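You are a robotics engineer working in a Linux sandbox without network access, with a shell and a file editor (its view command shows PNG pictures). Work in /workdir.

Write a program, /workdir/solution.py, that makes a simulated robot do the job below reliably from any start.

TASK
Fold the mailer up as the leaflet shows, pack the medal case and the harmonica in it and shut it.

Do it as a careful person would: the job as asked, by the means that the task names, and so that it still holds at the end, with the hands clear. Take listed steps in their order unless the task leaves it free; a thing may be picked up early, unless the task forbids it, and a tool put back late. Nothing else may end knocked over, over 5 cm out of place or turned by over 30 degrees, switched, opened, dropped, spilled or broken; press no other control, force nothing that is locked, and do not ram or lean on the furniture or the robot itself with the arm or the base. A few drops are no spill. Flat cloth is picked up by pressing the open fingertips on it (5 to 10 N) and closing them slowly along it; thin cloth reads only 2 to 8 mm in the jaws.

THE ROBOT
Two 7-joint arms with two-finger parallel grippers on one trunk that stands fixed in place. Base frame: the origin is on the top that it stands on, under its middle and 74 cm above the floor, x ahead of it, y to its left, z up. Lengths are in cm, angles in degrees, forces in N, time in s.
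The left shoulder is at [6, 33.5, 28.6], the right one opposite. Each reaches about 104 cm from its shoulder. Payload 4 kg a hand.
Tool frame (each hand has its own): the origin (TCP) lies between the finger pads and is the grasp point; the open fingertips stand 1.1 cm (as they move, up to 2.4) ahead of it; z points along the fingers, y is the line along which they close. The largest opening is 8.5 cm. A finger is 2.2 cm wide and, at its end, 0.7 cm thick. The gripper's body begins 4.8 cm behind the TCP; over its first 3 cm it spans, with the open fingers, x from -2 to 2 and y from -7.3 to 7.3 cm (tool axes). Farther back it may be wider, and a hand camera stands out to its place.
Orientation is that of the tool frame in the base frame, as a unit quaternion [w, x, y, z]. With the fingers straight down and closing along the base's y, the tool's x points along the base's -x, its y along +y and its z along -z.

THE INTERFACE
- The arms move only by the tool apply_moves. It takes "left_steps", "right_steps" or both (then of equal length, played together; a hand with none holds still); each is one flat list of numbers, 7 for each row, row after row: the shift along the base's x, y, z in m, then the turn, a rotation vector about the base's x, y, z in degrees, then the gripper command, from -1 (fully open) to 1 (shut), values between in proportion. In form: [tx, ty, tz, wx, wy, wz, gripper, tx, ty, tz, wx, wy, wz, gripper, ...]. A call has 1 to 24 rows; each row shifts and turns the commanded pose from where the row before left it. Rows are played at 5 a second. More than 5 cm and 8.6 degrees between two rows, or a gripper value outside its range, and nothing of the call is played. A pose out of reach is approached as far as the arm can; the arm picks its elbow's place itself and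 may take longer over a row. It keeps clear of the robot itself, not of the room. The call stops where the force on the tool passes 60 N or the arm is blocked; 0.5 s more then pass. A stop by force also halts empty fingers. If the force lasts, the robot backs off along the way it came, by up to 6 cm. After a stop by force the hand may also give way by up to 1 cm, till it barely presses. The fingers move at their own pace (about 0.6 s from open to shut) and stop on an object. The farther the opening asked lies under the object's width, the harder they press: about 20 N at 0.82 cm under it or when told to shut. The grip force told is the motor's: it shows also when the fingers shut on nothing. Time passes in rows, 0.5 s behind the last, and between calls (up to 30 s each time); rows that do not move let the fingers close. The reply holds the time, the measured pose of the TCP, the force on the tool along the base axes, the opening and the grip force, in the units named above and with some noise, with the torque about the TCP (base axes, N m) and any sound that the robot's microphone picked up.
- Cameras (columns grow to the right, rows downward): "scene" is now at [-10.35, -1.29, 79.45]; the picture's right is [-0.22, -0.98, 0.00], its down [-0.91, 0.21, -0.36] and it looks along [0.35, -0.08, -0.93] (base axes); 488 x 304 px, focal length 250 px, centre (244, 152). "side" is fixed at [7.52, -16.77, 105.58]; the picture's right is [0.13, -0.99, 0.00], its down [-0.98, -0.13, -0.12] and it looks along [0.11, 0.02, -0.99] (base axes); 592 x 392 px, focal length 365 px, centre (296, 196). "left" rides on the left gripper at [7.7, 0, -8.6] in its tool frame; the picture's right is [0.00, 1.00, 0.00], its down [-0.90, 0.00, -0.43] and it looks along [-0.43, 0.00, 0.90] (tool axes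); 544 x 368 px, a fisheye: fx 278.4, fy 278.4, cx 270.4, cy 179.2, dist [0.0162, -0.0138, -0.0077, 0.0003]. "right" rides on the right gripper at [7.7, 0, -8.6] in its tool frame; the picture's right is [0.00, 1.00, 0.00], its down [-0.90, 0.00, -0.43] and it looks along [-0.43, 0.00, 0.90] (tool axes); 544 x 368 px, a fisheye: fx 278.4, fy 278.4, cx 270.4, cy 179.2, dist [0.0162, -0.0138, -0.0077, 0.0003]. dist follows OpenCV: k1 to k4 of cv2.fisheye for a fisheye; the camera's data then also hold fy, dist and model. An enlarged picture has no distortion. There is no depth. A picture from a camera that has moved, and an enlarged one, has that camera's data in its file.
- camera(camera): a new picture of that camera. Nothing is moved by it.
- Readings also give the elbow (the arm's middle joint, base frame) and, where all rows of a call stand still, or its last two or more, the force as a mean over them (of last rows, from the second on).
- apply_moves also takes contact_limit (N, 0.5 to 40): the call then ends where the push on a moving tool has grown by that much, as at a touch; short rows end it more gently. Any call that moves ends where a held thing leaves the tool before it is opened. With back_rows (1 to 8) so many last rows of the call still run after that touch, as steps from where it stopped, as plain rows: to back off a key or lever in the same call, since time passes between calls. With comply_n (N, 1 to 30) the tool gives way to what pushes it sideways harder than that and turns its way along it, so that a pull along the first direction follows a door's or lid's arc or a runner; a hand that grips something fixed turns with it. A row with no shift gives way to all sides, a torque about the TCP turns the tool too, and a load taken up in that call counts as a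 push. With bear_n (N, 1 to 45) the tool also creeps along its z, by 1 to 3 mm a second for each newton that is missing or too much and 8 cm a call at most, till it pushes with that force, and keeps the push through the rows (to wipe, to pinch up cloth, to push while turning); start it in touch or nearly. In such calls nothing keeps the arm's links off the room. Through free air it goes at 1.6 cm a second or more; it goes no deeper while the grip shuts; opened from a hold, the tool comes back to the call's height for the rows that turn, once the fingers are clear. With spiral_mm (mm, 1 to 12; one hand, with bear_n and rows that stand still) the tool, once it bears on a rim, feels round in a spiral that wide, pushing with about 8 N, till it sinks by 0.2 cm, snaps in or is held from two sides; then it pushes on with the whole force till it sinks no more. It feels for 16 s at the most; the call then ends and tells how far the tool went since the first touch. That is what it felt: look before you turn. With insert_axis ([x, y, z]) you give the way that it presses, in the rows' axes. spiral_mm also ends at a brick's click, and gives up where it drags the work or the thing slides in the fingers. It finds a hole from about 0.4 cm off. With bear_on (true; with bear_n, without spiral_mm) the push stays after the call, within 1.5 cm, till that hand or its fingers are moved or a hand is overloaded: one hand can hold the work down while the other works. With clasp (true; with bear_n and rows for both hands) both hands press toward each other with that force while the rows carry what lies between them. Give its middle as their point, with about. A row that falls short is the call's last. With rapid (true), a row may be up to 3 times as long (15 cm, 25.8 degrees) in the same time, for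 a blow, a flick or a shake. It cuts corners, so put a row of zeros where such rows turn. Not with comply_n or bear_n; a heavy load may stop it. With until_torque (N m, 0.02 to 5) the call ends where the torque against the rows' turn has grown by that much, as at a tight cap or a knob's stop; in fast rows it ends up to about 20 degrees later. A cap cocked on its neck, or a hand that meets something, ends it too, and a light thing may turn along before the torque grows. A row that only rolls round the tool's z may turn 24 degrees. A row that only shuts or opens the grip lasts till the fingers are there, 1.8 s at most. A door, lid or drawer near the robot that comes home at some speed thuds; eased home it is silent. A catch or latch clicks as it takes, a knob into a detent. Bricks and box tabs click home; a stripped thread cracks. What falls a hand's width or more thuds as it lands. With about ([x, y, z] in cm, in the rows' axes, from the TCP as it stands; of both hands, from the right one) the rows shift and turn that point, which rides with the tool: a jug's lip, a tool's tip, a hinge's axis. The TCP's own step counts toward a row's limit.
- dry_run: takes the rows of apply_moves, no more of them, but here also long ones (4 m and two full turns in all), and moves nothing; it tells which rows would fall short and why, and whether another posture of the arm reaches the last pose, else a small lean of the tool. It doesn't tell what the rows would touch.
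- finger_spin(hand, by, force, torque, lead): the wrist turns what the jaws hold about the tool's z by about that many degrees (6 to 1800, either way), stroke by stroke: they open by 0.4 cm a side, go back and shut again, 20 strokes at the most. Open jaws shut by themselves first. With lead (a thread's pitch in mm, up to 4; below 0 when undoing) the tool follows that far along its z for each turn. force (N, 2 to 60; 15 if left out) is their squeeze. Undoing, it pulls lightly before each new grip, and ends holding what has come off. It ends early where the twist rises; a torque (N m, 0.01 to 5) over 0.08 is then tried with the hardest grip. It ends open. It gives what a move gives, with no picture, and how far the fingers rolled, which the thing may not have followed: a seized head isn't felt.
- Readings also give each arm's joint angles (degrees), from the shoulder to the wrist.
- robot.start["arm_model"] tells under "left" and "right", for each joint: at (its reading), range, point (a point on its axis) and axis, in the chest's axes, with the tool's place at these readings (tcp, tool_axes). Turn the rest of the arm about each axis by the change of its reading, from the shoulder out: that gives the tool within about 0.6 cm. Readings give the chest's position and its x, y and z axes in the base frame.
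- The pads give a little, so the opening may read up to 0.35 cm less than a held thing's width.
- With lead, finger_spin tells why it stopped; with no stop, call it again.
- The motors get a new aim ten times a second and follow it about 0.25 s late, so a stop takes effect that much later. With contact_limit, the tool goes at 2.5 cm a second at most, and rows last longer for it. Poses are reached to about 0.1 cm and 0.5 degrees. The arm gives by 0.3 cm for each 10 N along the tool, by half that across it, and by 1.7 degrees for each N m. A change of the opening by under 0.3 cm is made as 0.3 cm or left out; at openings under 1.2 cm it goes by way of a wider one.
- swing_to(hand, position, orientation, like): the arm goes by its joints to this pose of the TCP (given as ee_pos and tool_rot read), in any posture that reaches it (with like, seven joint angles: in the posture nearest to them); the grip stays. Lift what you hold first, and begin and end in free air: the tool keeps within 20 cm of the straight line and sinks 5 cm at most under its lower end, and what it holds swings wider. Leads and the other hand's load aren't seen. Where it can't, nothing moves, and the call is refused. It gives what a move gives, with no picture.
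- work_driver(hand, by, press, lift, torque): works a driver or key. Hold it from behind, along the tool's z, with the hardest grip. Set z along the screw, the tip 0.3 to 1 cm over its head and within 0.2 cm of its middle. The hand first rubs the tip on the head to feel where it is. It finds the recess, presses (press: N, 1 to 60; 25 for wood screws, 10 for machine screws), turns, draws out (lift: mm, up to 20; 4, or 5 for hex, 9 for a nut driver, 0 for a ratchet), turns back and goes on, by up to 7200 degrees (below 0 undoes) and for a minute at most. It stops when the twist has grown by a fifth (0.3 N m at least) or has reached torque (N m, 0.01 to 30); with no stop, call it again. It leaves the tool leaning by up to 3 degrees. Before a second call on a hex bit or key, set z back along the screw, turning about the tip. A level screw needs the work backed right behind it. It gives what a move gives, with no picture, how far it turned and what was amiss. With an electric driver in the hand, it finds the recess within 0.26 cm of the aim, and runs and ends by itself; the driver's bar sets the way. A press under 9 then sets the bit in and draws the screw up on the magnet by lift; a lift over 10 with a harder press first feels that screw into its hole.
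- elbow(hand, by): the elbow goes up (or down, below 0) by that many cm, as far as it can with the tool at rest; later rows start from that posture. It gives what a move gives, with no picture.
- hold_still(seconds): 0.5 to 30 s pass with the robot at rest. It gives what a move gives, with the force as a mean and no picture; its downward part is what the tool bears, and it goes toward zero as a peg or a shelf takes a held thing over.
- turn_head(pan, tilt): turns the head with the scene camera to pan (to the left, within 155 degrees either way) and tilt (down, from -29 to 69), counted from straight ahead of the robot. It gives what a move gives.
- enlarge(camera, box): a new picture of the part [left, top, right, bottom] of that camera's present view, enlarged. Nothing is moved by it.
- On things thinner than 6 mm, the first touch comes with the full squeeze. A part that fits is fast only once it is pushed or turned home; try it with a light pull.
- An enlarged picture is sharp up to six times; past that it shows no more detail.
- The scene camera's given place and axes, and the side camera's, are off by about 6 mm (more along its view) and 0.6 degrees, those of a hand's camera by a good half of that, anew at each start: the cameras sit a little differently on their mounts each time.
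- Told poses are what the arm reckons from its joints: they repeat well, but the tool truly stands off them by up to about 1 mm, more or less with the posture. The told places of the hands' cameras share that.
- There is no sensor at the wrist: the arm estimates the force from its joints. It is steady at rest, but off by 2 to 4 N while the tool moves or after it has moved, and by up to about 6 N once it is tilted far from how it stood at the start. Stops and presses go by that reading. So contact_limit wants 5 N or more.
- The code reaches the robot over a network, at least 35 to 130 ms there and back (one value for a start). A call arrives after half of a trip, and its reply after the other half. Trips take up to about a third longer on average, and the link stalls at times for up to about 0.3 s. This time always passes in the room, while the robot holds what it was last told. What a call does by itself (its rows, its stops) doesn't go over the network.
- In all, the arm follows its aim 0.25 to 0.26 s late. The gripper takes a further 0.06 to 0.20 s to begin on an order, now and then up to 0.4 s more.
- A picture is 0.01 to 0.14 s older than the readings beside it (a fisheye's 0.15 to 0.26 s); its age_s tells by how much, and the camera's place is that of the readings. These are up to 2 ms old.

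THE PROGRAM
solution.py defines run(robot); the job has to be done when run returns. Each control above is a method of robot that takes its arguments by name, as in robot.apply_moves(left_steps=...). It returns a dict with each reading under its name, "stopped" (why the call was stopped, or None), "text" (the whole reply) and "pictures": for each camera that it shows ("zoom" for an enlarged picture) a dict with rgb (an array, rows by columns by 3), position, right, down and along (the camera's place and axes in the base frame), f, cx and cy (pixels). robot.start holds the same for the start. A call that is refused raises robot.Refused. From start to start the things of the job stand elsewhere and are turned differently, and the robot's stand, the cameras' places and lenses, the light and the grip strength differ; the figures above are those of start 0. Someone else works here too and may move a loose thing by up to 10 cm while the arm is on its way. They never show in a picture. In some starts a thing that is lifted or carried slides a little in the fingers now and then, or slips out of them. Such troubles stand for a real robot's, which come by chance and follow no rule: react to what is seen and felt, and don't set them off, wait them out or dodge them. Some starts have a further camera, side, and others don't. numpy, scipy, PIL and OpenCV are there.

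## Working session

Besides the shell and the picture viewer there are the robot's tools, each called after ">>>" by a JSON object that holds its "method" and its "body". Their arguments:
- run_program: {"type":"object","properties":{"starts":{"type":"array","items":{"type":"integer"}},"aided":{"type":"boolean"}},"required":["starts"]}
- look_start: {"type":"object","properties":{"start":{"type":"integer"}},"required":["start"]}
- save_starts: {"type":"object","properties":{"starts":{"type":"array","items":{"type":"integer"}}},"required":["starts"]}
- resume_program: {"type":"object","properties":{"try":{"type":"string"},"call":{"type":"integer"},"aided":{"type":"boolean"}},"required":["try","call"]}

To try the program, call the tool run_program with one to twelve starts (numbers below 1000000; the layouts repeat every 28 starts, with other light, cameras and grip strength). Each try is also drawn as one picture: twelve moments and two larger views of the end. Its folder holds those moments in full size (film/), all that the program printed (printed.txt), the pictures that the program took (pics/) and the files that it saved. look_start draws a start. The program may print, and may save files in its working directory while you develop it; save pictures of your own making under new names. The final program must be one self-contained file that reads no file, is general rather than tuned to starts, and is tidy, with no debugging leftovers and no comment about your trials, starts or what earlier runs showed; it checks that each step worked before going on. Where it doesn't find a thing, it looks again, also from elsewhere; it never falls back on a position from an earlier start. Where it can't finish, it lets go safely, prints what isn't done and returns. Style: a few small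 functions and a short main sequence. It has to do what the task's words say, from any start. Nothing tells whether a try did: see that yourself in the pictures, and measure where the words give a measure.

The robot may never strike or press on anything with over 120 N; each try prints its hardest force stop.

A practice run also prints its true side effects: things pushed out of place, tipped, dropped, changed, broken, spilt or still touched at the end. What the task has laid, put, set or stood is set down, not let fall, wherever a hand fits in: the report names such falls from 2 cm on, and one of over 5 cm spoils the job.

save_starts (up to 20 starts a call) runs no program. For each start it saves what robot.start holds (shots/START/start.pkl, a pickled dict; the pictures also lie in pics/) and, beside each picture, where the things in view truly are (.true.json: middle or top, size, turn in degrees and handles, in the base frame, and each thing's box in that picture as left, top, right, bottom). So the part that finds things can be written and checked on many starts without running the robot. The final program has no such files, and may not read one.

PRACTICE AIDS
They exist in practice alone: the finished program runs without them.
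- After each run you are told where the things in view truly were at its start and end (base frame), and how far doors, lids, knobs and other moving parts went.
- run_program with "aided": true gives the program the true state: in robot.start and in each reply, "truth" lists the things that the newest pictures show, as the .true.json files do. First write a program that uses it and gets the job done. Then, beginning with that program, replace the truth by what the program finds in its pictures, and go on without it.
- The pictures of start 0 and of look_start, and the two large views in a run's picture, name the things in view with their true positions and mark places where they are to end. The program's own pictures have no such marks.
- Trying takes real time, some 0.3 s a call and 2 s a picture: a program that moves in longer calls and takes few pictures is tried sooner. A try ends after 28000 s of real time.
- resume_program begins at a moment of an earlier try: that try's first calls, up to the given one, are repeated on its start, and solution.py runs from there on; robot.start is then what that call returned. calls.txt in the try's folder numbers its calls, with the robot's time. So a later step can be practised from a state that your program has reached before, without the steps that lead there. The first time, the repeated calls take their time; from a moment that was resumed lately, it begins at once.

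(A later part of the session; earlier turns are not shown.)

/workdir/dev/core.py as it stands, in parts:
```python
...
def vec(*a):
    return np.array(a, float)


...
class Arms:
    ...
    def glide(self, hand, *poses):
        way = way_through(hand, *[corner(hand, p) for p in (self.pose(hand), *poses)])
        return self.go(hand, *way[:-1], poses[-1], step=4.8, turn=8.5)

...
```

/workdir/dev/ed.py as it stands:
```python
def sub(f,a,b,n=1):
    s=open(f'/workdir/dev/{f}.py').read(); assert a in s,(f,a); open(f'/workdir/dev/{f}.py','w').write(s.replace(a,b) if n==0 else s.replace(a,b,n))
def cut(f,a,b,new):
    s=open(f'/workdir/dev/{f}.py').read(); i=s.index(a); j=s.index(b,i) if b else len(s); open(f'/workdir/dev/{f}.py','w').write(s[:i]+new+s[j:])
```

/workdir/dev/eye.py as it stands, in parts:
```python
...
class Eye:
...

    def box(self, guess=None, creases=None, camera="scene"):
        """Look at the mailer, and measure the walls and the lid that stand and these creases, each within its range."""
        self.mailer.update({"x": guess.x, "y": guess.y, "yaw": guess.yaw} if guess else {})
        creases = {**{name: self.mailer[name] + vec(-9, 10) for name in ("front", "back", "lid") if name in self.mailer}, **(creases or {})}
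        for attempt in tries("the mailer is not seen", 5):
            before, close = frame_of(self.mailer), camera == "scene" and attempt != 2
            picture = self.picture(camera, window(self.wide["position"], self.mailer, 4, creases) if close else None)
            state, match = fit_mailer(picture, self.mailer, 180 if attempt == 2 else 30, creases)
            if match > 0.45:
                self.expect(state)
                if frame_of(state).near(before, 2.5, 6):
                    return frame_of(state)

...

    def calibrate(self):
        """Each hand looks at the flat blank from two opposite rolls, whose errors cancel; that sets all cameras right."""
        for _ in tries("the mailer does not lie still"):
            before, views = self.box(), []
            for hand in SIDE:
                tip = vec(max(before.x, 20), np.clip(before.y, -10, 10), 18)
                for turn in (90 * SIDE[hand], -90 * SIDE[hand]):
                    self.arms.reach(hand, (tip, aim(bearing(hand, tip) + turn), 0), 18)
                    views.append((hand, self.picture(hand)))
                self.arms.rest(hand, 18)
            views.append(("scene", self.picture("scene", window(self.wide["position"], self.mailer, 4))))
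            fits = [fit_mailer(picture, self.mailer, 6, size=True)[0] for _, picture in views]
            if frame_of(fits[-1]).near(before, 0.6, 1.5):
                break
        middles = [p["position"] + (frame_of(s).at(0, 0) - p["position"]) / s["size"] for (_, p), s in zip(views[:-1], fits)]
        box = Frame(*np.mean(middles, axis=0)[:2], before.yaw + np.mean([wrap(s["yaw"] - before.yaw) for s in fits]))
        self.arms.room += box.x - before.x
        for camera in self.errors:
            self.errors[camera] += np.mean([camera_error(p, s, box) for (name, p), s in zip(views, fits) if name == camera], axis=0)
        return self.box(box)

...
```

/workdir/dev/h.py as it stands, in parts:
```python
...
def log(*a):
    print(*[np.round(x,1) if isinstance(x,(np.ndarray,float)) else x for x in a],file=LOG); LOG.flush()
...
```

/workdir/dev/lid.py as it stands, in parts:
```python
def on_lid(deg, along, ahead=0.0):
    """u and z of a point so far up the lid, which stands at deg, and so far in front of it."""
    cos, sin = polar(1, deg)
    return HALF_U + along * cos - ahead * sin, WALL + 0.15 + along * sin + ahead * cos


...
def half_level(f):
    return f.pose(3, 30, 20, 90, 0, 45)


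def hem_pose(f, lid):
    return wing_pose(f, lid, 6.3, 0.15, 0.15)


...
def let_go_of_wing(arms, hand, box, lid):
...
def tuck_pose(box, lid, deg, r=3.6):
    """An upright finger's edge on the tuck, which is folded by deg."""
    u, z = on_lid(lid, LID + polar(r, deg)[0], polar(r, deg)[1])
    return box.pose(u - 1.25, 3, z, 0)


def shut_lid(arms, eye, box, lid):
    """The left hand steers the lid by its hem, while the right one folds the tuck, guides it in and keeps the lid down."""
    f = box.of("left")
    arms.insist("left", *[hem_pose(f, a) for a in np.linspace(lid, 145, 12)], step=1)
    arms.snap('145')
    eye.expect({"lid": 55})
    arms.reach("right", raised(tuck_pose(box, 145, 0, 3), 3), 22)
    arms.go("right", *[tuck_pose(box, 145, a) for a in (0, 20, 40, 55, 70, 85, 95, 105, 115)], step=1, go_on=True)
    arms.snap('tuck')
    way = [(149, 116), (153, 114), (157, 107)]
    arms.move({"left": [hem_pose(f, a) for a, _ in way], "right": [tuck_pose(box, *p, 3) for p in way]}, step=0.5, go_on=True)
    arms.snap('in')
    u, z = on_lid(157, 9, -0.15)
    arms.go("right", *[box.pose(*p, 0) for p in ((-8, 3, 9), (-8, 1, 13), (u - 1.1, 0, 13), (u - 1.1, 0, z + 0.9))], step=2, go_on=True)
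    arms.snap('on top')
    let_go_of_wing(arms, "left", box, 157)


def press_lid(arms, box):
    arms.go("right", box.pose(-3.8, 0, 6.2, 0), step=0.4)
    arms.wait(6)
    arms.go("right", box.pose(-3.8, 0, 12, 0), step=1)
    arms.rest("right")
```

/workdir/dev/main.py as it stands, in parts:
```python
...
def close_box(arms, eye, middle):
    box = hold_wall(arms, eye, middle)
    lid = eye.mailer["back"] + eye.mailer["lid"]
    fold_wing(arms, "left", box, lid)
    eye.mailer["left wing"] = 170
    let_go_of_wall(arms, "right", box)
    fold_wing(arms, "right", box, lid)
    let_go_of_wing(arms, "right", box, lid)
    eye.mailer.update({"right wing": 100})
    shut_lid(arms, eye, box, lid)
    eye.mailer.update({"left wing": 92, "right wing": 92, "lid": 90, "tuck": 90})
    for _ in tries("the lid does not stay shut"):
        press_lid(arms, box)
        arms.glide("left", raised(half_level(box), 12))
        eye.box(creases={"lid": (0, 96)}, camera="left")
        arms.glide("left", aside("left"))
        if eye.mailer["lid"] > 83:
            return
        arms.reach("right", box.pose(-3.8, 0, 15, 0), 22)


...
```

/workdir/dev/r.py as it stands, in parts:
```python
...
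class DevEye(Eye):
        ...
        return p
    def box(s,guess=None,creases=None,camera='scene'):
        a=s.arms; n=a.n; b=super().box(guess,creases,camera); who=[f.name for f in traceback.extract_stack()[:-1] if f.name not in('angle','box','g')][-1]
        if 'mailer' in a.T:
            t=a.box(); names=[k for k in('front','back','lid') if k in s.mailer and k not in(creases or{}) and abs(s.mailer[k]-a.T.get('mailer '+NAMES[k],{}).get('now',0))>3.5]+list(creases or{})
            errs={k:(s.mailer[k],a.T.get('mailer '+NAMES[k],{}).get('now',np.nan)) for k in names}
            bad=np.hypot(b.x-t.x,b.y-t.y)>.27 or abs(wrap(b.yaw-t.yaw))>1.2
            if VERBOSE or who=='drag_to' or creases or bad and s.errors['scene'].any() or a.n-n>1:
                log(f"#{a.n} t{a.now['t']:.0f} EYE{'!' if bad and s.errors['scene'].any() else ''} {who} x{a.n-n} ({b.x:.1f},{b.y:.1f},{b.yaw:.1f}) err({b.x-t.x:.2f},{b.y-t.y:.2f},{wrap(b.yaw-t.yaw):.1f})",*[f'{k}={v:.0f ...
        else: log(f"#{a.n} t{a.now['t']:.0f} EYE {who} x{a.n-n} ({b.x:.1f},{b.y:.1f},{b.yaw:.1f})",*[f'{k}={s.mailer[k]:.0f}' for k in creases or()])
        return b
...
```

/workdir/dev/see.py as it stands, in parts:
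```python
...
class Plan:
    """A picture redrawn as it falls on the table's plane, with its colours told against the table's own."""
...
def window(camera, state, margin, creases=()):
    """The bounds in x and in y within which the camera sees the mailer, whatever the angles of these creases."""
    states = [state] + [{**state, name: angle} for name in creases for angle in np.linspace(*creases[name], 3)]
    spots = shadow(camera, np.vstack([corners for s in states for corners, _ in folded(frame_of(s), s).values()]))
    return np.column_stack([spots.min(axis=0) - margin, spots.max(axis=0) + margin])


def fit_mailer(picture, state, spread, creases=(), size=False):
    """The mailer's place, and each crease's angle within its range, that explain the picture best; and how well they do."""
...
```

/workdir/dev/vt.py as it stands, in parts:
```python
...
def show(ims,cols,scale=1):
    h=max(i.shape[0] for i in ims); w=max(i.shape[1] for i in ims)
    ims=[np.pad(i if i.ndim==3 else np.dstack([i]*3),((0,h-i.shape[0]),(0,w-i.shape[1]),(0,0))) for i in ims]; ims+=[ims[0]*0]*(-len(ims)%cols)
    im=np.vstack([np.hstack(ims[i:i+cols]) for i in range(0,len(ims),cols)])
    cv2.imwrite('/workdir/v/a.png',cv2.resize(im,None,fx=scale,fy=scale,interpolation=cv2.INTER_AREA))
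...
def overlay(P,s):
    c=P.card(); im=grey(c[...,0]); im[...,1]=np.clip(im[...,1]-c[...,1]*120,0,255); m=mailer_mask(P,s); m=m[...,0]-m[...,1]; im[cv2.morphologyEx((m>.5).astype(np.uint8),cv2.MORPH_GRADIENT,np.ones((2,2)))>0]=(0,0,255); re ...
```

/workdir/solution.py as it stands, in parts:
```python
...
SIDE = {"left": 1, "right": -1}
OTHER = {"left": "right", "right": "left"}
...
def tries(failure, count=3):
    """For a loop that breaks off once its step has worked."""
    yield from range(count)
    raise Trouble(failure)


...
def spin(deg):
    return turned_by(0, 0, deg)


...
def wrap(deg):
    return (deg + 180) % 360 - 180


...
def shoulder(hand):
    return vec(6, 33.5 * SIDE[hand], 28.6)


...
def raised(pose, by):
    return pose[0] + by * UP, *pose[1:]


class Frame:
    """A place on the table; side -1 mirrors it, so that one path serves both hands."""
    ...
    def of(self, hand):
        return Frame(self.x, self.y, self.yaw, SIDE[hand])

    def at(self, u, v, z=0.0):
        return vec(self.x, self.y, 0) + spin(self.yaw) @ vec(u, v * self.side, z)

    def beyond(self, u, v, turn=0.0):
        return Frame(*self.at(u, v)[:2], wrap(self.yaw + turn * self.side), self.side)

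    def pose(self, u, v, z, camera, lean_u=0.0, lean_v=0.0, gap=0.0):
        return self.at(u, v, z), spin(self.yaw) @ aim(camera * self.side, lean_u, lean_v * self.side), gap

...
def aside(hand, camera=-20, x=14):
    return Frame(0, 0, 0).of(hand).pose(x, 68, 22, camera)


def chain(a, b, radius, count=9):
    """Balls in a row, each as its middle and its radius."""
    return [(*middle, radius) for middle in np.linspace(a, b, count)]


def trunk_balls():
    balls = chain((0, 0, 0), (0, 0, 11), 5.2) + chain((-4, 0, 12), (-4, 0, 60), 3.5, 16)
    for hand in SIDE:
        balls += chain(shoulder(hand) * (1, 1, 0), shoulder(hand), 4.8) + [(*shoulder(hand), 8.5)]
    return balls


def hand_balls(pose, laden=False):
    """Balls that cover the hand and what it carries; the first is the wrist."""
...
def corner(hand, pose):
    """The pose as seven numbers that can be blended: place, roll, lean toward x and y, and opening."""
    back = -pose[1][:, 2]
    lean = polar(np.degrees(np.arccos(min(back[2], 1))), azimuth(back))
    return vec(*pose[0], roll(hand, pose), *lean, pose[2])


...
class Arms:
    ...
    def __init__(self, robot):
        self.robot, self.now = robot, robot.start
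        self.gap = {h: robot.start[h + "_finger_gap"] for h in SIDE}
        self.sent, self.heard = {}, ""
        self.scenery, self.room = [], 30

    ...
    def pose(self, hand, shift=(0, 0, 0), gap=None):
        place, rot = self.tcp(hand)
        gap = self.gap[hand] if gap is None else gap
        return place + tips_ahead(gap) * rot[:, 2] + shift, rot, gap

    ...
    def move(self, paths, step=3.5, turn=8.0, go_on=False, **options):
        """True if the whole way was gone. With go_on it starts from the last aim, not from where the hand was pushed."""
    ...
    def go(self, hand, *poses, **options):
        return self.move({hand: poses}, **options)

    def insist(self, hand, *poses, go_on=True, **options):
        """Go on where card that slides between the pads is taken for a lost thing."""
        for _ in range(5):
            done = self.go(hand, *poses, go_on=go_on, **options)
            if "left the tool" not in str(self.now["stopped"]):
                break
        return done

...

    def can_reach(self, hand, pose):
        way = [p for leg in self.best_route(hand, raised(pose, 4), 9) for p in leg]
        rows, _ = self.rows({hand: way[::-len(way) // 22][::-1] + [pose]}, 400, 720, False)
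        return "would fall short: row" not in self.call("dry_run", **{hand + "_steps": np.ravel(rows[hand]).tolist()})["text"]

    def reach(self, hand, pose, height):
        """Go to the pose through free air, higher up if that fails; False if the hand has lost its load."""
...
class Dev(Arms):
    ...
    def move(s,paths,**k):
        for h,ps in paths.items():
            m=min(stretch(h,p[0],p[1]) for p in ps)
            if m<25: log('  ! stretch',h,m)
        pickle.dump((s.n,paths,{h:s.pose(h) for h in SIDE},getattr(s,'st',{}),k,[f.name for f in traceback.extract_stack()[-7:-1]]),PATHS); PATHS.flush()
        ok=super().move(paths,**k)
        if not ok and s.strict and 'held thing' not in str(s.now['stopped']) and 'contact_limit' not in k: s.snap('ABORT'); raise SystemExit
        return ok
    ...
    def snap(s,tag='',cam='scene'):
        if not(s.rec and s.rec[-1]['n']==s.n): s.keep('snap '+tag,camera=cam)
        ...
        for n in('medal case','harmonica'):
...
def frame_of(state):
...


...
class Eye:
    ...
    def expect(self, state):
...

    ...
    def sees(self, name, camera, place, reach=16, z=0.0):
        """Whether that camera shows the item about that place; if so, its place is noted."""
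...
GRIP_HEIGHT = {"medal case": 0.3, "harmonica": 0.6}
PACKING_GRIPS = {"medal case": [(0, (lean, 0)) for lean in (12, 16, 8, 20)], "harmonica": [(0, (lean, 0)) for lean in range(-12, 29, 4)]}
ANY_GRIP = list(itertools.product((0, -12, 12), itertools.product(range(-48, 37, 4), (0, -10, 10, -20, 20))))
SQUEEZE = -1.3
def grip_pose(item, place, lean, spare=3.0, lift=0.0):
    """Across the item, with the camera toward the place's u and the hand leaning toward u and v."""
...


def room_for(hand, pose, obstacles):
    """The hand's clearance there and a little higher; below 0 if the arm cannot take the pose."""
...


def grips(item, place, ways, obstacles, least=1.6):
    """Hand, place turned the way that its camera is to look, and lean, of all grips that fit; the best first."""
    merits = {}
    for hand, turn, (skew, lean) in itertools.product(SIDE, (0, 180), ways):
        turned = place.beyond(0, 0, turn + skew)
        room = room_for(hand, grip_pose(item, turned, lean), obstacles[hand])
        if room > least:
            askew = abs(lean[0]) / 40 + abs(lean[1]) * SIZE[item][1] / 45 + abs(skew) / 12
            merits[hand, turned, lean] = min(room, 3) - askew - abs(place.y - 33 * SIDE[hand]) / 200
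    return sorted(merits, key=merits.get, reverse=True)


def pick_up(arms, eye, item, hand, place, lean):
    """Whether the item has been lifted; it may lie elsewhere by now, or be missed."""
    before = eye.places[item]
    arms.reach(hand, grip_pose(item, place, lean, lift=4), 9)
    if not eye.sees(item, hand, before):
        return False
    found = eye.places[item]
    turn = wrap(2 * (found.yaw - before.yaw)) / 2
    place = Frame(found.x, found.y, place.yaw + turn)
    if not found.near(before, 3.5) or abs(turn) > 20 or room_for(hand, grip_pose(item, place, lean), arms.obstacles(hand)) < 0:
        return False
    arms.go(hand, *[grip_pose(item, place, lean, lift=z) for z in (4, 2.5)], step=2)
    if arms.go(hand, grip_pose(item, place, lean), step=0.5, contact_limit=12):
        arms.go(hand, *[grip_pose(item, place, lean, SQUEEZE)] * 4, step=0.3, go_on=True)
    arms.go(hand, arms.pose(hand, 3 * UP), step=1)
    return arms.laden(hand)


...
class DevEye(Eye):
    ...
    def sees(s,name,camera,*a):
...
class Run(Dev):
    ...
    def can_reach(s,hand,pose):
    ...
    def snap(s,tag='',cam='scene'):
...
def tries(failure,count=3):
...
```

```bash
cd /workdir; cat /tmp/g.py; cat runs/117_start81/log.txt | cut -c1-260; python - <<'E'
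import json,glob
for i in range(28):
    t=json.load(open(sorted(glob.glob(f'/workdir/shots/{i}/pics/*scene*.true.json'))[0]))
    t=t if isinstance(t,list) else t.get('things',t)
    d={x['name']:x for x in t}
    print(i,*[f"{n[:4]}{[round(c) for c in d[n]['centre'][:2]]},{d[n]['yaw']:.0f}" if n in d else n[:4]+'?' for n in('mailer','medal case','harmonica')])
E
```

```text
exec(open('/workdir/dev/vt.py').read())
aside_b={h:[*hand_balls(aside(h)),*chain(hand_balls(aside(h))[0,:3],(10,40*SIDE[h],70),5),*chain((10,40*SIDE[h],70),shoulder(h),6)] for h in SIDE}
def gp(item,place,lean,across,along,spare):
    gap=SIZE[item][1]+spare
    return place.pose(along,0,GRIP_HEIGHT[item]+abs(polar(1.1,lean)[1])+abs(polar(gap/2,across)[1]),0,lean,across,gap)
for s,it,p,x in ((10,'harmonica',(1.7,24.1,167),-19),(25,'harmonica',(14.6,33.5,-76),-19),(20,'medal case',(5,-18.7,-76),-12),(27,'medal case',(4.1,-17.8,107),-12),(6,'medal case',(7,-11,-136),-12),(17,'medal case',(8,-23,16),-19),(9,'harmonica',(16.6,-34.7,-72),38)):
    ob={h:np.array(trunk_balls()+aside_b[OTHER[h]]+[b for z in range(2,27,3) for b in chain((x,-70,z),(x,50,z),1,41)]) for h in SIDE}
    print(s,it)
    for across in (0,10,20):
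      for along in (0,2):
        res=[]
        for h,turn,skew,lean,sg,sa in itertools.product(SIDE,(0,180),(0,-12,12,-24,24),range(-48,37,4),{1,-1} if across else {1},{1,-1} if along else {1}):
            r=room_for(h,gp(it,Frame(*p).beyond(sa*along,0,turn+skew),lean,sg*across,0,3),ob[h])
            if r>.7: res.append((round(min(r,3)-abs(lean)/40-abs(skew)/12,1),round(float(r),1),h,turn,skew,lean,sg*across))
        res.sort(reverse=True); print('   across',across,'along',along,len(res),[r[1:] for r in res[:2]])
#4 t20 clear_arms box=(15.8,3.4,-160.0,0) meda=(23.8,-27.5,1.0,-83.0,0) harm=(14.6,33.5,1.0,-76.0,0)
#22 t51 FIND meda (24.2,-27.2,98) err(0.44,0.31,0.5) z1.0 tilt0
#22 t51 FIND harm (14.3,33.3,104) err(-0.32,-0.23,-0.5) z1.0 tilt0
room 30.0 stands 369
#36 t74 SEES right True meda (24.1,-27.9,97) err(0.32,-0.37,-0.4) z1.0 tilt0
#50 t96 SEES right True meda (24.4,-42.3,0) err(-0.30,-0.34,0.5) z1.0 tilt0
#55 t102 packing_grip meda=(24.7,-42.0,1.0,-180.0,0)
#66 t=117 l[14.9, 32.5, 7.2] F[1, -1, 1] g5.8 j53,45,16,131,3,56,-143 sw-10 e24,10,58 left hand OOR: row 18 (row 18: the arm would meet the robot's body; short by 1.2 cm and 0.0 degrees)
  ! RETRY the way of the left hand is blocked
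#69 t=124 l[14.9, 32.4, 7.2] F[0, 0, 1] g5.8 j52,45,15,131,4,56,-143 sw-9 e24,10,58 left hand OOR: row 11 (row 11: the arm would meet the robot's body; short by 1.4 cm and 2.0 degrees)
  ! RETRY the way of the left hand is blocked
#72 t=131 l[14.9, 32.5, 7.2] F[-1, 0, 0] g5.8 j52,45,14,130,4,56,-142 sw-9 e25,10,58 left hand OOR: row 12 (row 12: the arm would meet the robot's body; short by 1.3 cm and 2.0 degrees)
Trouble: the way of the left hand is blocked ['run', 'do_job', 'g', 'packing_grip', 'pick_up', 'reach', 'tries']
0 mail[17, 2],104 meda[20, -33],-5 harm[1, 18],19
1 mail[19, 14],81 meda[17, -24],47 harm[22, 47],9
2 mail[10, -15],-81 meda[23, 13],61 harm[21, -47],-51
3 mail[12, -16],-87 meda[18, 22],78 harm[25, -43],-44
4 mail[21, 22],75 meda[20, -16],160 harm[25, 52],-23
5 mail[20, 17],117 meda[22, -10],7 harm[21, 53],-167
6 mail[23, 20],55 meda[7, -11],-136 harm[2, 56],-98
7 mail[16, 9],120 meda[15, -20],-43 harm[23, 51],-155
8 mail[16, -5],56 meda[24, -39],-22 harm[20, 24],38
9 mail[14, -1],-99 meda[18, 29],4 harm[17, -35],-72
10 mail[16, 2],103 meda[20, -38],-43 harm[2, 24],167
11 mail[13, -11],-83 meda[11, 17],-35 harm[5, -48],44
12 mail[19, -1],65 meda[24, -40],-126 harm[9, 21],173
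13 mail[3, -17],-81 meda[16, 8],24 harm[18, -38],-71
14 mail[2, -16],-85 meda[16, 14],-167 harm[20, -53],141
15 mail[16, -4],103 meda[23, -36],-132 harm[17, 21],11
16 mail[22, 21],65 meda[10, -7],75 harm[18, 50],-7
17 mail[23, 5],115 meda[8, -23],16 harm[25, 41],-83
18 mail[23, 26],109 meda[16, -7],168 harm[16, 59],148
19 mail[20, 0],63 meda[16, -40],-122 harm[28, 42],156
20 mail[21, 5],119 meda[5, -19],-76 harm[19, 32],33
21 mail[18, 16],114 meda[11, -14],7 harm[18, 51],-85
22 mail[6, 18],92 meda[14, -18],-157 harm[0, 54],-5
23 mail[17, 17],68 meda[25, -14],-23 harm[16, 61],127
24 mail[20, 19],67 meda[29, -12],-60 harm[16, 59],-40
25 mail[16, 3],110 meda[24, -28],-83 harm[15, 34],-76
26 mail[17, -6],63 meda[19, -50],2 harm[16, 27],38
27 mail[20, 16],103 meda[4, -18],107 harm[29, 53],93
```

```bash
cd /workdir; cat > /tmp/e.py <<'E'
exec(open('/workdir/dev/ed.py').read())
sub('items','''PACKING_GRIPS = {"medal case": [(0, (lean, 0)) for lean in (12, 16, 8, 20)], "harmonica": [(0, (lean, 0)) for lean in range(-12, 29, 4)]}
ANY_GRIP = list(itertools.product((0, -12, 12), itertools.product(range(-48, 37, 4), (0, -10, 10, -20, 20))))''',
'''PACKING_GRIPS = {"medal case": [(0, 0, (lean, 0)) for lean in (12, 16, 8, 20)], "harmonica": [(0, 0, (lean, 0)) for lean in range(-12, 29, 4)]}
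ANY_GRIP = list(itertools.product((0, -2.5, 2.5), (0, -12, 12), itertools.product(range(-48, 37, 4), (0, -10, 10, -20, 20))))''')
sub('items','''    for hand, turn, (skew, lean) in itertools.product(SIDE, (0, 180), ways):
        turned = place.beyond(0, 0, turn + skew)''','''    for hand, turn, (along, skew, lean) in itertools.product(SIDE, (0, 180), ways):
        turned = place.beyond(along, 0, turn + skew)''')
sub('items','+ abs(skew) / 12\n','+ abs(skew) / 12 + abs(along) / 5\n')
sub('items','''    before = eye.places[item]
    arms.reach(hand, grip_pose(item, place, lean, lift=4), 9)
    if not eye.sees(item, hand, before):
        return False
''','''    before = eye.places[item]
    try:
        arms.reach(hand, grip_pose(item, place, lean, lift=4), 9)
    except Trouble:
        arms.dead_ends.append(corner(hand, grip_pose(item, place, lean)))
        return False
    if not eye.sees(item, hand, before):
        return False
''')
sub('items','place = Frame(found.x, found.y, place.yaw + turn)','place = Frame(*(found.at(0, 0) + spin(turn) @ (place.at(0, 0) - before.at(0, 0)))[:2], place.yaw + turn)')
sub('core','self.scenery, self.room = [], 30','self.scenery, self.dead_ends, self.room = [], [], 30')
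sub('core','''    def can_reach(self, hand, pose):
''','''    def can_reach(self, hand, pose):
        if any(np.linalg.norm(corner(hand, pose) - tried) < 15 for tried in self.dead_ends):
            return False
''')
cut('lid','def shut_lid(','def press_lid','''def steer(arms, box, *way):
    """The left hand sets the lid's angle by its hem and the right one the tuck's; whether the lid has followed."""
    hems = [hem_pose(box.of("left"), lid) for lid, *_ in way]
    arms.move({"left": hems, "right": [tuck_pose(box, *p) for p in way]}, step=0.5, go_on=True)
    arms.snap('steer')
    return abs(arms.pose("left")[0][2] - hems[-1][0][2]) < 0.65


def shut_lid(arms, eye, box, lid):
    """Lower the lid by its hem, fold the tuck and guide it in behind the front wall, and keep the lid down with a finger."""
    arms.insist("left", *[hem_pose(box.of("left"), a) for a in np.linspace(lid, 145, 12)], step=1)
    arms.snap('145')
    eye.expect({"lid": 55})
    arms.reach("right", raised(tuck_pose(box, 145, 0, 3), 3), 22)
    arms.go("right", *[tuck_pose(box, 145, a) for a in (0, 20, 40, 55, 70, 85, 95, 105, 115)], step=1, go_on=True)
    arms.snap('tuck')
    for attempt in tries("the tuck does not go in"):
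        if steer(arms, box, (149, 116, 3), (153, 114, 3), (157, 107, 3)):
            break
        steer(arms, box, (138, 85), (138, 60))
        steer(arms, box, (138, 85), (138, 100), (138, 115))
        steer(arms, box, (145, 115))
    u, z = on_lid(157, 9, -0.15)
    arms.go("right", *[box.pose(*p, 0) for p in ((-8, 3, 9), (-8, 1, 13), (u - 1.1, 0, 13), (u - 1.1, 0, z + 0.9))], step=2, go_on=True)
    arms.snap('on top')
    let_go_of_wing(arms, "left", box, 157)


''')
E
cat dev/ed.py; python /tmp/e.py; cat > dev/x.py <<'E'
SNAP=True; RESUME=('117_start95',642)
def do_job(arms,eye):
    box=frame_of(eye.mailer); lid=eye.mailer["back"]+eye.mailer["lid"]
    arms.last=['left','right']
    arms.snap('start'); arms.last=['left','right']
    shut_lid(arms,eye,box,lid)
    press_lid(arms,box); arms.snap('end')
E
sed -n 70,82p dev/lid.py; dev/mk model see eye items steps lid main r x; python -c "import ast;ast.parse(open('solution.py').read())"
cat > /tmp/g2.py <<'E'
exec(open('/workdir/dev/vt.py').read())
aside_b={h:[*hand_balls(aside(h)),*chain(hand_balls(aside(h))[0,:3],(10,40*SIDE[h],70),5),*chain((10,40*SIDE[h],70),shoulder(h),6)] for h in SIDE}
for s,it,p,x in ((10,'harmonica',(1.7,24.1,167),-19),(25,'harmonica',(14.6,33.5,-76),-19),(20,'medal case',(5,-18.7,-76),-12),(27,'medal case',(4.1,-17.8,107),-12),(6,'medal case',(7,-11,-136),-12),(17,'medal case',(8,-23,16),-19),(9,'harmonica',(16.6,-34.7,-72),38),(0,'harmonica',(1,18,19),-19),(12,'harmonica',(9,21,173),-19),(16,'medal case',(10,-7,75),-12),(21,'medal case',(11,-14,7),-12),(11,'medal case',(11,17,-35),38)):
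    ob={h:np.array(trunk_balls()+aside_b[OTHER[h]]+[b for z in range(2,27,3) for b in chain((x,-70,z),(x,50,z),1,41)]) for h in SIDE}
    t=time.time(); P=Frame(*p); G=grips(it,P,ANY_GRIP,ob,.7)
    print(s,it,len(G),f'{time.time()-t:.1f}s',[(h,round(float((w.at(0,0)-P.at(0,0))@spin(P.yaw)[:,0]),1),round(wrap(w.yaw-P.yaw)),l,round(float(room_for(h,grip_pose(it,w,l),ob[h])),1)) for h,w,l in G[:3]])
E
python /tmp/g2.py
```

```text
def sub(f,a,b,n=1):
    s=open(f'/workdir/dev/{f}.py').read(); assert a in s,(f,a); open(f'/workdir/dev/{f}.py','w').write(s.replace(a,b) if n==0 else s.replace(a,b,n))
def cut(f,a,b,new):
    s=open(f'/workdir/dev/{f}.py').read(); i=s.index(a); j=s.index(b,i) if b else len(s); open(f'/workdir/dev/{f}.py','w').write(s[:i]+new+s[j:])
    arms.go("right", *[tuck_pose(box, 145, a) for a in (0, 20, 40, 55, 70, 85, 95, 105, 115)], step=1, go_on=True)
    arms.snap('tuck')
    for attempt in tries("the tuck does not go in"):
        if steer(arms, box, (149, 116, 3), (153, 114, 3), (157, 107, 3)):
            break
        steer(arms, box, (138, 85), (138, 60))
        steer(arms, box, (138, 85), (138, 100), (138, 115))
        steer(arms, box, (145, 115))
    u, z = on_lid(157, 9, -0.15)
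    arms.go("right", *[box.pose(*p, 0) for p in ((-8, 3, 9), (-8, 1, 13), (u - 1.1, 0, 13), (u - 1.1, 0, z + 0.9))], step=2, go_on=True)
    arms.snap('on top')
    let_go_of_wing(arms, "left", box, 157)

10 harmonica 241 2.0s [('left', 0.0, 12, (24, 20), 2.9), ('left', 0.0, -168, (-24, -20), 2.9), ('left', 2.5, 12, (20, 20), 3.0)]
25 harmonica 269 1.6s [('left', 2.5, -180, (-40, 0), 1.9), ('left', 2.5, -180, (-44, 0), 2.0), ('left', 2.5, -180, (-48, 0), 2.1)]
20 medal case 248 1.6s [('left', 0.0, 0, (-12, 10), 3.6), ('left', 0.0, 0, (-16, 10), 3.3), ('left', 0.0, 0, (-20, 10), 3.0)]
27 medal case 264 1.8s [('left', 0.0, -180, (-8, 10), 3.4), ('left', 2.5, -180, (0, 10), 3.4), ('left', 0.0, -180, (-12, 10), 2.8)]
6 medal case 872 2.4s [('left', 2.5, 0, (0, 0), 1.5), ('left', 2.5, -180, (0, 0), 1.5), ('left', 2.5, 0, (0, 10), 2.6)]
17 medal case 725 1.7s [('left', 2.5, 0, (16, 0), 3.0), ('left', 2.5, 0, (20, 0), 3.3), ('right', 2.5, 0, (32, 0), 3.9)]
9 harmonica 274 1.2s [('right', 0.0, -180, (-40, 0), 2.8), ('right', 0.0, -180, (-44, 0), 2.9), ('right', 0.0, -180, (-48, 0), 2.9)]
0 harmonica 623 2.0s [('left', 0.0, 0, (-24, 0), 3.4), ('left', 0.0, -180, (24, 0), 3.4), ('right', 0.0, 0, (8, -10), 3.3)]
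12 harmonica 1076 1.7s [('right', 0.0, -180, (20, 0), 3.3), ('right', 0.0, -180, (16, 0), 2.9), ('right', 0.0, -180, (24, 0), 3.6)]
16 medal case 469 1.5s [('left', -2.5, -180, (12, 0), 2.7), ('left', -2.5, -180, (8, 0), 2.4), ('left', -2.5, -180, (4, 0), 2.2)]
21 medal case 1820 1.9s [('left', 0.0, 0, (0, 0), 5.5), ('left', 0.0, -180, (0, 0), 5.5), ('left', 0.0, 0, (-4, 0), 4.1)]
11 medal case 1478 1.9s [('right', 0.0, 0, (0, 0), 4.2), ('right', 0.0, 0, (4, 0), 5.6), ('right', 0.0, 0, (8, 0), 6.6)]
```

>>> {"method": "resume_program", "body": {"try": "117_start95", "call": 642, "aided": true}}

```text
start 95: the program ran to its end; ended at 1612 s after 33 calls; force stops 1, the hardest at 60 N; side effects: none; picture: runs/118_start95/film.png
truly, at the start (base frame, cm): mailer middle [13.1, -11.4, 0.2], turned -83.0 degrees; medal case middle [10.9, 16.7, 1.0], turned -35.0 degrees; mailer inside top [13.5, -11.4, 0.3], turned -83.0 degrees; harmonica middle [4.9, -48.4, 1.0], turned 44.0 degrees; mailer leaflet middle [47.2, 14.9, 13.3], turned -75.0 degrees; mailer tuck flap middle [38.6, -8.2, 0.2], turned to -0.0 degrees (shut 90.0, open 0.0); mailer left lid wing middle [29.1, 1.2, 0.2], turned to 0.0 degrees (shut 90.0, open 0.0); mailer lid middle [30.4, -9.2, 0.2], turned to -0.0 degrees (shut 90.0, open 0.0); mailer left back ear middle [20.2, 1.1, 0.2], turned to 0.0 degrees (shut 90.0, open 0.0); mailer back wall middle [21.8, -10.3, 0.2], turned to -0.0 degrees (shut 90.0, open 0.0); mailer right lid wing middle [31.7, -19.7, 0.2], turned to 0.0 degrees (shut 90.0, open 0.0); mailer right back ear middle [23.1, -21.7, 0.2], turned to 0.0 degrees (shut 90.0, open 0.0); mailer left outer wall middle [11.5, 1.0, 0.2], turned to -0.0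 degrees (shut 90.0, open 0.0); mailer left wall top middle [11.1, 4.4, 0.2], turned to 0.0 degrees (shut 90.0, open 0.0); mailer left inner wall middle [10.6, 7.8, 0.2], turned to 0.0 degrees (shut 90.0, open 0.0); laptop drive middle [71.0, 11.0, 6.0], turned 0.0 degrees
truly, at the end (base frame, cm): mailer middle [22.4, 0.2, 0.2], turned -86.0 degrees; medal case middle [22.4, 0.4, 1.3], turned -176.0 degrees; mailer inside top [22.8, 0.2, 0.3], turned -86.0 degrees; harmonica middle [20.6, -0.3, 3.2], turned -87.0 degrees; fan vane middle [31.5, 68.7, 3.0], turned 90.0 degrees; fan vane middle [31.5, 56.3, 3.0], turned -90.0 degrees; fan vane middle [38.5, 68.7, 3.0], turned 90.0 degrees; vane holder middle [38.5, 62.5, 1.3], turned -90.0 degrees; fan vane middle [38.5, 56.3, 3.0], turned -90.0 degrees; fan vane middle [45.5, 68.7, 3.0], turned 90.0 degrees; pyramid base middle [36.0, 90.0, 1.1], turned -90.0 degrees; fan vane middle [45.5, 56.3, 3.0], turned -90.0 degrees
truly, parts that move: mailer tuck flap turns from 90 (shut) to 0 (open) degrees: -0 at the start, -0 to 110 on the way, 88.1 at the end; mailer left lid wing turns from 90 (shut) to 0 (open) degrees: 0 at the start, -15.6 to 172 on the way, 103.3 at the end; mailer lid turns from 90 (shut) to 0 (open) degrees: -0 at the start, -6 to 91.5 on the way, 91.5 at the end; mailer left back ear turns from 90 (shut) to 0 (open) degrees: 0 at the start, -23.8 to 165.7 on the way, 89.5 at the end; mailer back wall turns from 90 (shut) to 0 (open) degrees: -0 at the start, -0.1 to 146.3 on the way, 90.7 at the end; mailer right lid wing turns from 90 (shut) to 0 (open) degrees: 0 at the start, 0 to 172 on the way, 102.4 at the end; mailer right back ear turns from 90 (shut) to 0 (open) degrees: 0 at the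 start, -23.8 to 157.8 on the way, 89.5 at the end; mailer left outer wall turns from 90 (shut) to 0 (open) degrees: -0 at the start, -0.1 to 90.4 on the way, 89.6 at the end
```

```bash
cd /workdir; dev/lg | cut -c1-260
```

```text
#643 t1550 start BW=90 FW=90 LBE=90 LFE=90 LIW=98 LDW=172 LOW=90 LWT=81 RBE=90 RFE=90 RIW=96 RDW=103 ROW=90 RWT=84 TF=17 box=(21.9,-0.1,2.0,0) meda=(22.1,0.1,1.3,-178.0,0) harm=(20.2,-0.5,3.2,-88.0,0) lF[-4,3,0]g0.5
#645 t1554 145 BW=91 D=54 RDW=102 box=(22.0,0.0,2.0,0) meda=(22.3,0.3,1.3,-178.0,0) harm=(20.4,-0.3,3.2,-88.0,0) lF[-4,0,5]g0.5
#650 t1565 tuck D=55 TF=105 box=(22.5,0.1,2.0,0) meda=(22.7,0.2,1.3,-178.0,0) harm=(20.8,-0.4,3.2,-88.0,0) rF[-4,0,-1]g0.0
#652 t1567 steer FW=88 D=59 TF=103 box=(22.3,0.2,3.0,3) meda=(22.4,0.4,1.5,-177.0,3) harm=(20.5,-0.3,3.3,-87.0,3) lF[6,4,20]g0.7 rF[-8,1,4]g0.0
#654 t1570 steer FW=89 D=48 TF=59 box=(22.2,0.1,4.0,0) meda=(22.4,0.3,1.3,-176.0,0) harm=(20.5,-0.3,3.2,-86.0,0) lF[-2,2,3]g0.5
#656 t1572 steer TF=109 box=(22.3,0.1,4.0,0) harm=(20.6,-0.4,3.2,-86.0,0) lF[-1,1,3]g0.5 rF[-4,2,1]g0.0
#658 t1574 steer D=55 TF=110 box=(22.4,0.1,4.0,0) meda=(22.5,0.3,1.3,-176.0,0) harm=(20.7,-0.4,3.2,-86.0,0) lF[-1,1,5]g0.5 rF[-4,0,-2]g0.0
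  ! RETRY the tuck does not go in
#660 t1576 steer D=66 TF=104 box=(22.3,0.2,4.0,0) meda=(22.4,0.4,1.3,-176.0,0) harm=(20.6,-0.3,3.2,-86.0,0) lF[-2,2,5]g0.5
#662 t1579 on top 
#664 t1580 opened LDW=142 D=65 box=(22.3,0.1,4.0,0) meda=(22.4,0.3,1.3,-176.0,0) harm=(20.6,-0.4,3.2,-86.0,0) lF[-3,0,3]g3.2
#668 t1592 wing done LDW=103 box=(22.4,0.2,4.0,0) meda=(22.4,0.4,1.3,-176.0,0) harm=(20.6,-0.3,3.2,-87.0,0)
#668 t1592 shut_lid 
#675 t1612 end D=92 TF=88
DONE 1612.1 cpu 2.9
```

```bash
cd /workdir; cat dev/data.py; cat > /tmp/l.py <<'E'
exec(open('/workdir/dev/vt.py').read())
import glob,pickle
ims=[]
for d in sorted(glob.glob('/workdir/runs/117*')):
    f=open(d+'/rec.pkl','rb'); R=[]
    while f.peek(1): R.append(pickle.load(f))
    R=[r for r in R if 'mailer' in r and 'left' in r['pics'] and 'close_box' in r['tag']]
    if not R: continue
    r=R[0]; p=r['pics']['left']; m=dict(r['mailer'])
    out=[]
    for cr in ({'front':m['front']+vec(-9,10),'back':m['back']+vec(-9,10),'lid':(0,96)},{'lid':(0,96),'tuck':(30,100)}):
        s,match=fit_mailer(p,m,30,cr); out.append(f"({s['x']-m['x']:.1f},{s['y']-m['y']:.1f},{s['yaw']-m['yaw']:.0f}) back{s['back']:.0f} lid{s['lid']:.0f} tuck{s['tuck']:.0f} m{match:.2f}")
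    print(d[-7:],out)
    if d[-2:] in('95','86'):
        P=Plan(p,*window(p['position'],s,6,cr),.1); ims+=[np.ascontiguousarray(p['rgb'][...,::-1]),overlay(P,s)]
show(ims,2)
E
python /tmp/l.py
```

```text
import pickle,glob
def stream(p):
    f=open(p,'rb')
    while 1:
        try: yield pickle.load(f)
        except EOFError: return
def recs(pat): 
    for d in sorted(glob.glob('/workdir/runs/'+pat)): yield d.split('/')[-1],list(stream(d+'/rec.pkl'))
def pic(r): return list(r['pics'].values())[0]
tart101 ['(0.1,0.8,0) back92 lid91 tuck90 m0.85', '(0.0,0.8,0) back89 lid111 tuck75 m0.83']
start76 ['(0.1,0.5,-1) back90 lid109 tuck90 m0.90', '(0.1,0.5,-1) back89 lid110 tuck72 m0.86']
start85 ['(0.5,-0.2,-1) back90 lid99 tuck90 m0.88', '(0.5,-0.2,-0) back89 lid110 tuck75 m0.85']
start86 ['(0.1,-0.2,1) back90 lid105 tuck90 m0.94', '(0.2,-0.2,1) back92 lid88 tuck76 m0.95']
start88 ['(-0.1,0.5,-2) back90 lid89 tuck90 m0.88', '(-0.0,0.5,-2) back89 lid111 tuck79 m0.85']
start89 ['(0.3,0.2,-1) back90 lid110 tuck90 m0.91', '(0.3,0.2,-1) back89 lid110 tuck78 m0.89']
start90 ['(0.1,0.6,0) back90 lid109 tuck90 m0.89', '(0.0,0.6,0) back89 lid110 tuck75 m0.87']
start91 ['(0.1,0.4,-1) back91 lid90 tuck90 m0.88', '(0.1,0.4,-1) back88 lid114 tuck82 m0.83']
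start92 ['(0.1,0.1,-0) back91 lid89 tuck90 m0.90', '(0.1,0.1,-0) back89 lid113 tuck77 m0.86']
start94 ['(-0.3,-0.2,-1) back90 lid108 tuck90 m0.90', '(-0.2,-0.2,-1) back90 lid109 tuck69 m0.89']
start95 ['(-0.2,-0.1,0) back89 lid94 tuck90 m0.32', '(-0.2,-0.1,-0) back91 lid54 tuck42 m0.32']
```

View /workdir/v/a.png

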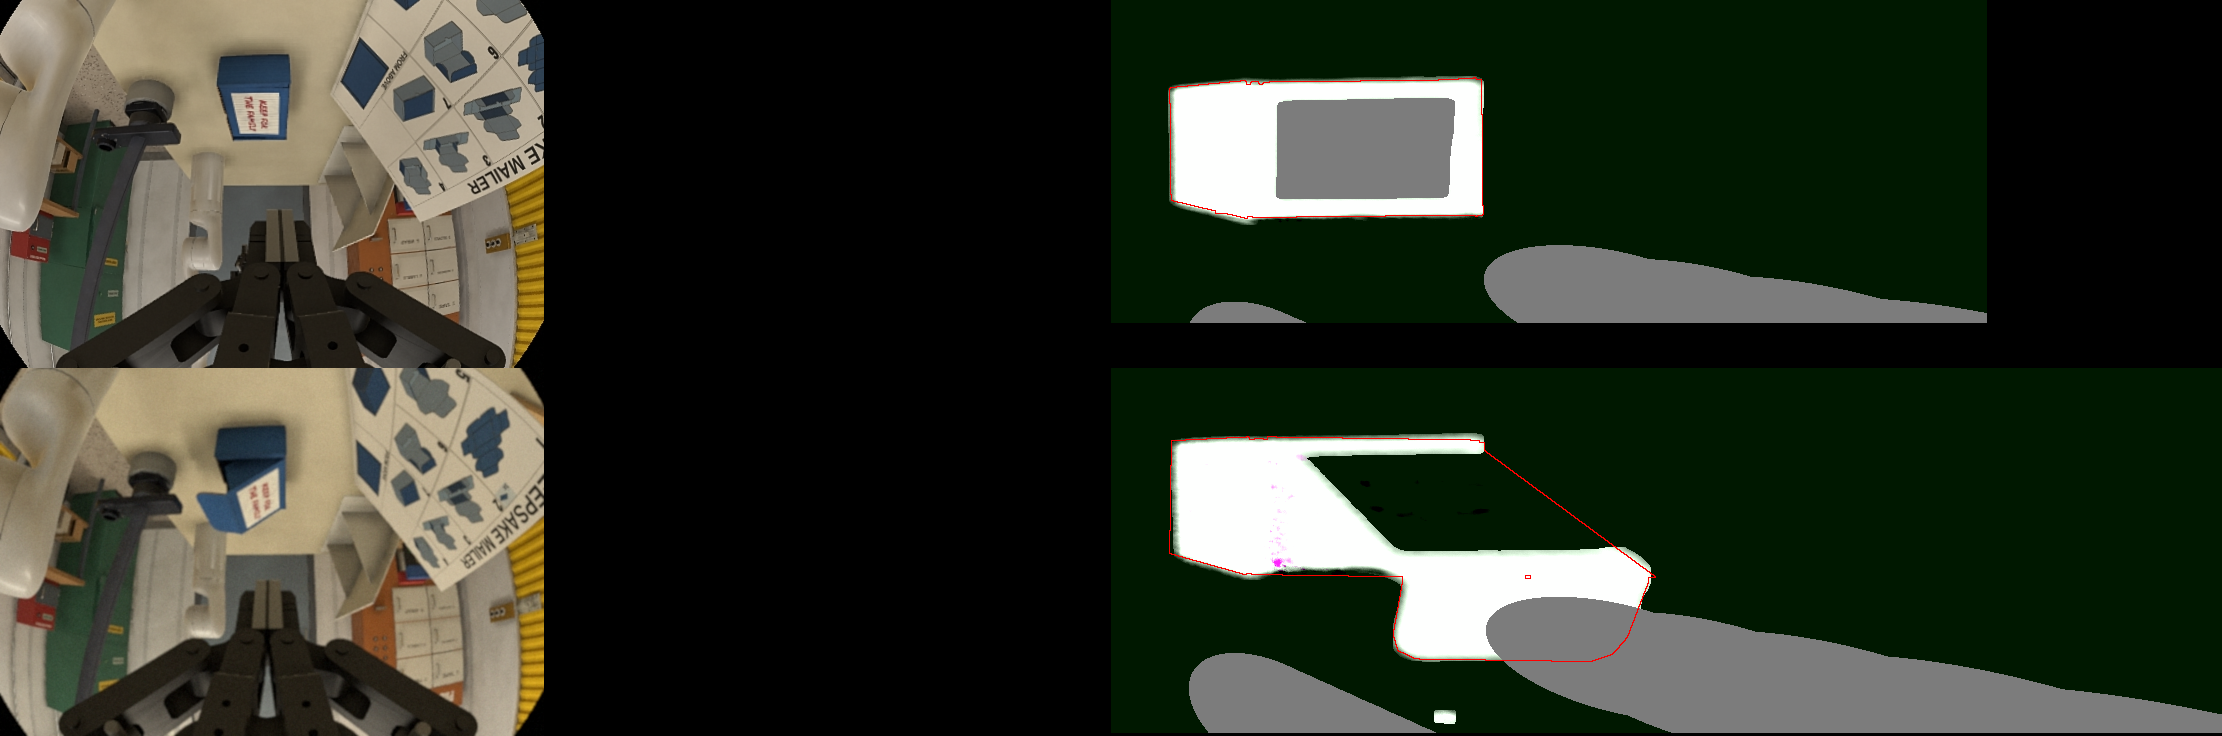

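```bash
cd /workdir; cat > /tmp/e.py <<'E'
exec(open('/workdir/dev/ed.py').read())
sub('lid','(0, 20, 40, 55, 70, 85, 95, 105, 115)]','(0, 20, 40, 55, 70, 85, 95, 105, 119)]')
cut('lid','    for attempt in tries("the tuck does not go in")','    u, z = on_lid(157','''    for _ in tries("the tuck does not go in"):
        if steer(arms, box, (149, 120, 3), (153, 118, 3), (157, 109, 3)):
            break
        steer(arms, box, (138, 85), (138, 100), (138, 124), (145, 123))
''')
sub('eye','def box(self, guess=None, creases=None, camera="scene"):','def box(self, guess=None, creases=None):')
sub('eye','''            before, close = frame_of(self.mailer), camera == "scene" and attempt != 2
            picture = self.picture(camera, window(self.wide["position"], self.mailer, 4, creases) if close else None)
            state, match = fit_mailer(picture, self.mailer, 180 if attempt == 2 else 30, creases)
''','''            before, lost = frame_of(self.mailer), attempt == 2
            picture = self.picture("scene", None if lost else window(self.wide["position"], self.mailer, 4, creases))
            state, match = fit_mailer(picture, self.mailer, 180 if lost else 30, creases)
''')
sub('eye','''    def calibrate(self):''','''    def lid_is_down(self, box):
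        """Seen from the side, as the head looks too steeply down to tell."""
        self.arms.glide("left", raised(half_level(box), 12))
        state, _ = fit_mailer(self.picture("left"), self.mailer, 9, {"lid": (0, 96), "tuck": (30, 100)})
        self.arms.glide("left", aside("left"))
        return state["lid"] > 83

    def calibrate(self):''')
cut('main','        arms.glide("left", raised(half_level(box), 12))','            return\n        arms.reach("right", box.pose(-3.8','        if eye.lid_is_down(box):\n')
sub('r',"def box(s,guess=None,creases=None,camera='scene'):","def box(s,guess=None,creases=None):")
sub('r',"super().box(guess,creases,camera)","super().box(guess,creases)")
E
python /tmp/e.py; sed -n '/^def close_box/,/^def do_job/p' dev/main.py; cat > dev/x.py <<'E'
SNAP=True; RESUME=('117_start95',642)
def do_job(arms,eye):
    box=frame_of(eye.mailer); lid=eye.mailer["back"]+eye.mailer["lid"]
    arms.last=['left','right']
    arms.snap('start'); arms.last=['left','right']
    shut_lid(arms,eye,box,lid)
    eye.mailer.update({"left wing": 92, "right wing": 92, "lid": 90, "tuck": 90})
    press_lid(arms,box); arms.snap('end'); log(eye.lid_is_down(box))
E
dev/mk model see eye items steps lid main r x
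```

```text
def close_box(arms, eye, middle):
    box = hold_wall(arms, eye, middle)
    lid = eye.mailer["back"] + eye.mailer["lid"]
    fold_wing(arms, "left", box, lid)
    eye.mailer["left wing"] = 170
    let_go_of_wall(arms, "right", box)
    fold_wing(arms, "right", box, lid)
    let_go_of_wing(arms, "right", box, lid)
    eye.mailer.update({"right wing": 100})
    shut_lid(arms, eye, box, lid)
    eye.mailer.update({"left wing": 92, "right wing": 92, "lid": 90, "tuck": 90})
    for _ in tries("the lid does not stay shut"):
        press_lid(arms, box)
        if eye.lid_is_down(box):
            return
        arms.reach("right", box.pose(-3.8, 0, 15, 0), 22)


def do_job(arms, eye):
```

>>> {"method": "resume_program", "body": {"try": "117_start95", "call": 642, "aided": true}}

```text
start 95: the program ran to its end; ended at 1621 s after 31 calls; force stops 0; side effects: none; picture: runs/119_start95/film.png
truly, at the start (base frame, cm): mailer middle [13.1, -11.4, 0.2], turned -83.0 degrees; medal case middle [10.9, 16.7, 1.0], turned -35.0 degrees; mailer inside top [13.5, -11.4, 0.3], turned -83.0 degrees; harmonica middle [4.9, -48.4, 1.0], turned 44.0 degrees; mailer leaflet middle [47.2, 14.9, 13.3], turned -75.0 degrees; mailer tuck flap middle [38.6, -8.2, 0.2], turned to -0.0 degrees (shut 90.0, open 0.0); mailer left lid wing middle [29.1, 1.2, 0.2], turned to 0.0 degrees (shut 90.0, open 0.0); mailer lid middle [30.4, -9.2, 0.2], turned to -0.0 degrees (shut 90.0, open 0.0); mailer left back ear middle [20.2, 1.1, 0.2], turned to 0.0 degrees (shut 90.0, open 0.0); mailer back wall middle [21.8, -10.3, 0.2], turned to -0.0 degrees (shut 90.0, open 0.0); mailer right lid wing middle [31.7, -19.7, 0.2], turned to 0.0 degrees (shut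 90.0, open 0.0); mailer right back ear middle [23.1, -21.7, 0.2], turned to 0.0 degrees (shut 90.0, open 0.0); mailer left outer wall middle [11.5, 1.0, 0.2], turned to -0.0 degrees (shut 90.0, open 0.0); mailer left wall top middle [11.1, 4.4, 0.2], turned to 0.0 degrees (shut 90.0, open 0.0); mailer left inner wall middle [10.6, 7.8, 0.2], turned to 0.0 degrees (shut 90.0, open 0.0); laptop drive middle [71.0, 11.0, 6.0], turned 0.0 degrees
truly, at the end (base frame, cm): mailer middle [22.2, 0.0, 0.2], turned -88.0 degrees; medal case middle [22.3, 0.2, 1.3], turned -178.0 degrees; mailer inside top [22.6, 0.1, 0.3], turned -88.0 degrees; harmonica middle [20.5, -0.4, 3.2], turned -89.0 degrees; fan vane middle [31.5, 68.7, 3.0], turned 90.0 degrees; fan vane middle [31.5, 56.3, 3.0], turned -90.0 degrees; fan vane middle [38.5, 68.7, 3.0], turned 90.0 degrees; vane holder middle [38.5, 62.5, 1.3], turned -90.0 degrees; fan vane middle [38.5, 56.3, 3.0], turned -90.0 degrees; fan vane middle [45.5, 68.7, 3.0], turned 90.0 degrees; pyramid base middle [36.0, 90.0, 1.1], turned -90.0 degrees; fan vane middle [45.5, 56.3, 3.0], turned -90.0 degrees
truly, parts that move: mailer tuck flap turns from 90 (shut) to 0 (open) degrees: -0 at the start, -0 to 107.9 on the way, 88.1 at the end; mailer left lid wing turns from 90 (shut) to 0 (open) degrees: 0 at the start, 0 to 172 on the way, 103.3 at the end; mailer lid turns from 90 (shut) to 0 (open) degrees: -0 at the start, -0 to 91.5 on the way, 91.5 at the end; mailer left back ear turns from 90 (shut) to 0 (open) degrees: 0 at the start, 0 to 0 on the way, 0 at the end; mailer back wall turns from 90 (shut) to 0 (open) degrees: -0 at the start, -0 to 91.2 on the way, 90.9 at the end; mailer right lid wing turns from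 90 (shut) to 0 (open) degrees: 0 at the start, 0 to 102.7 on the way, 102.4 at the end; mailer right back ear turns from 90 (shut) to 0 (open) degrees: 0 at the start, 0 to 0 on the way, 0 at the end; mailer left outer wall turns from 90 (shut) to 0 (open) degrees: -0 at the start, -0 to 89.6 on the way, 89.6 at the end
```

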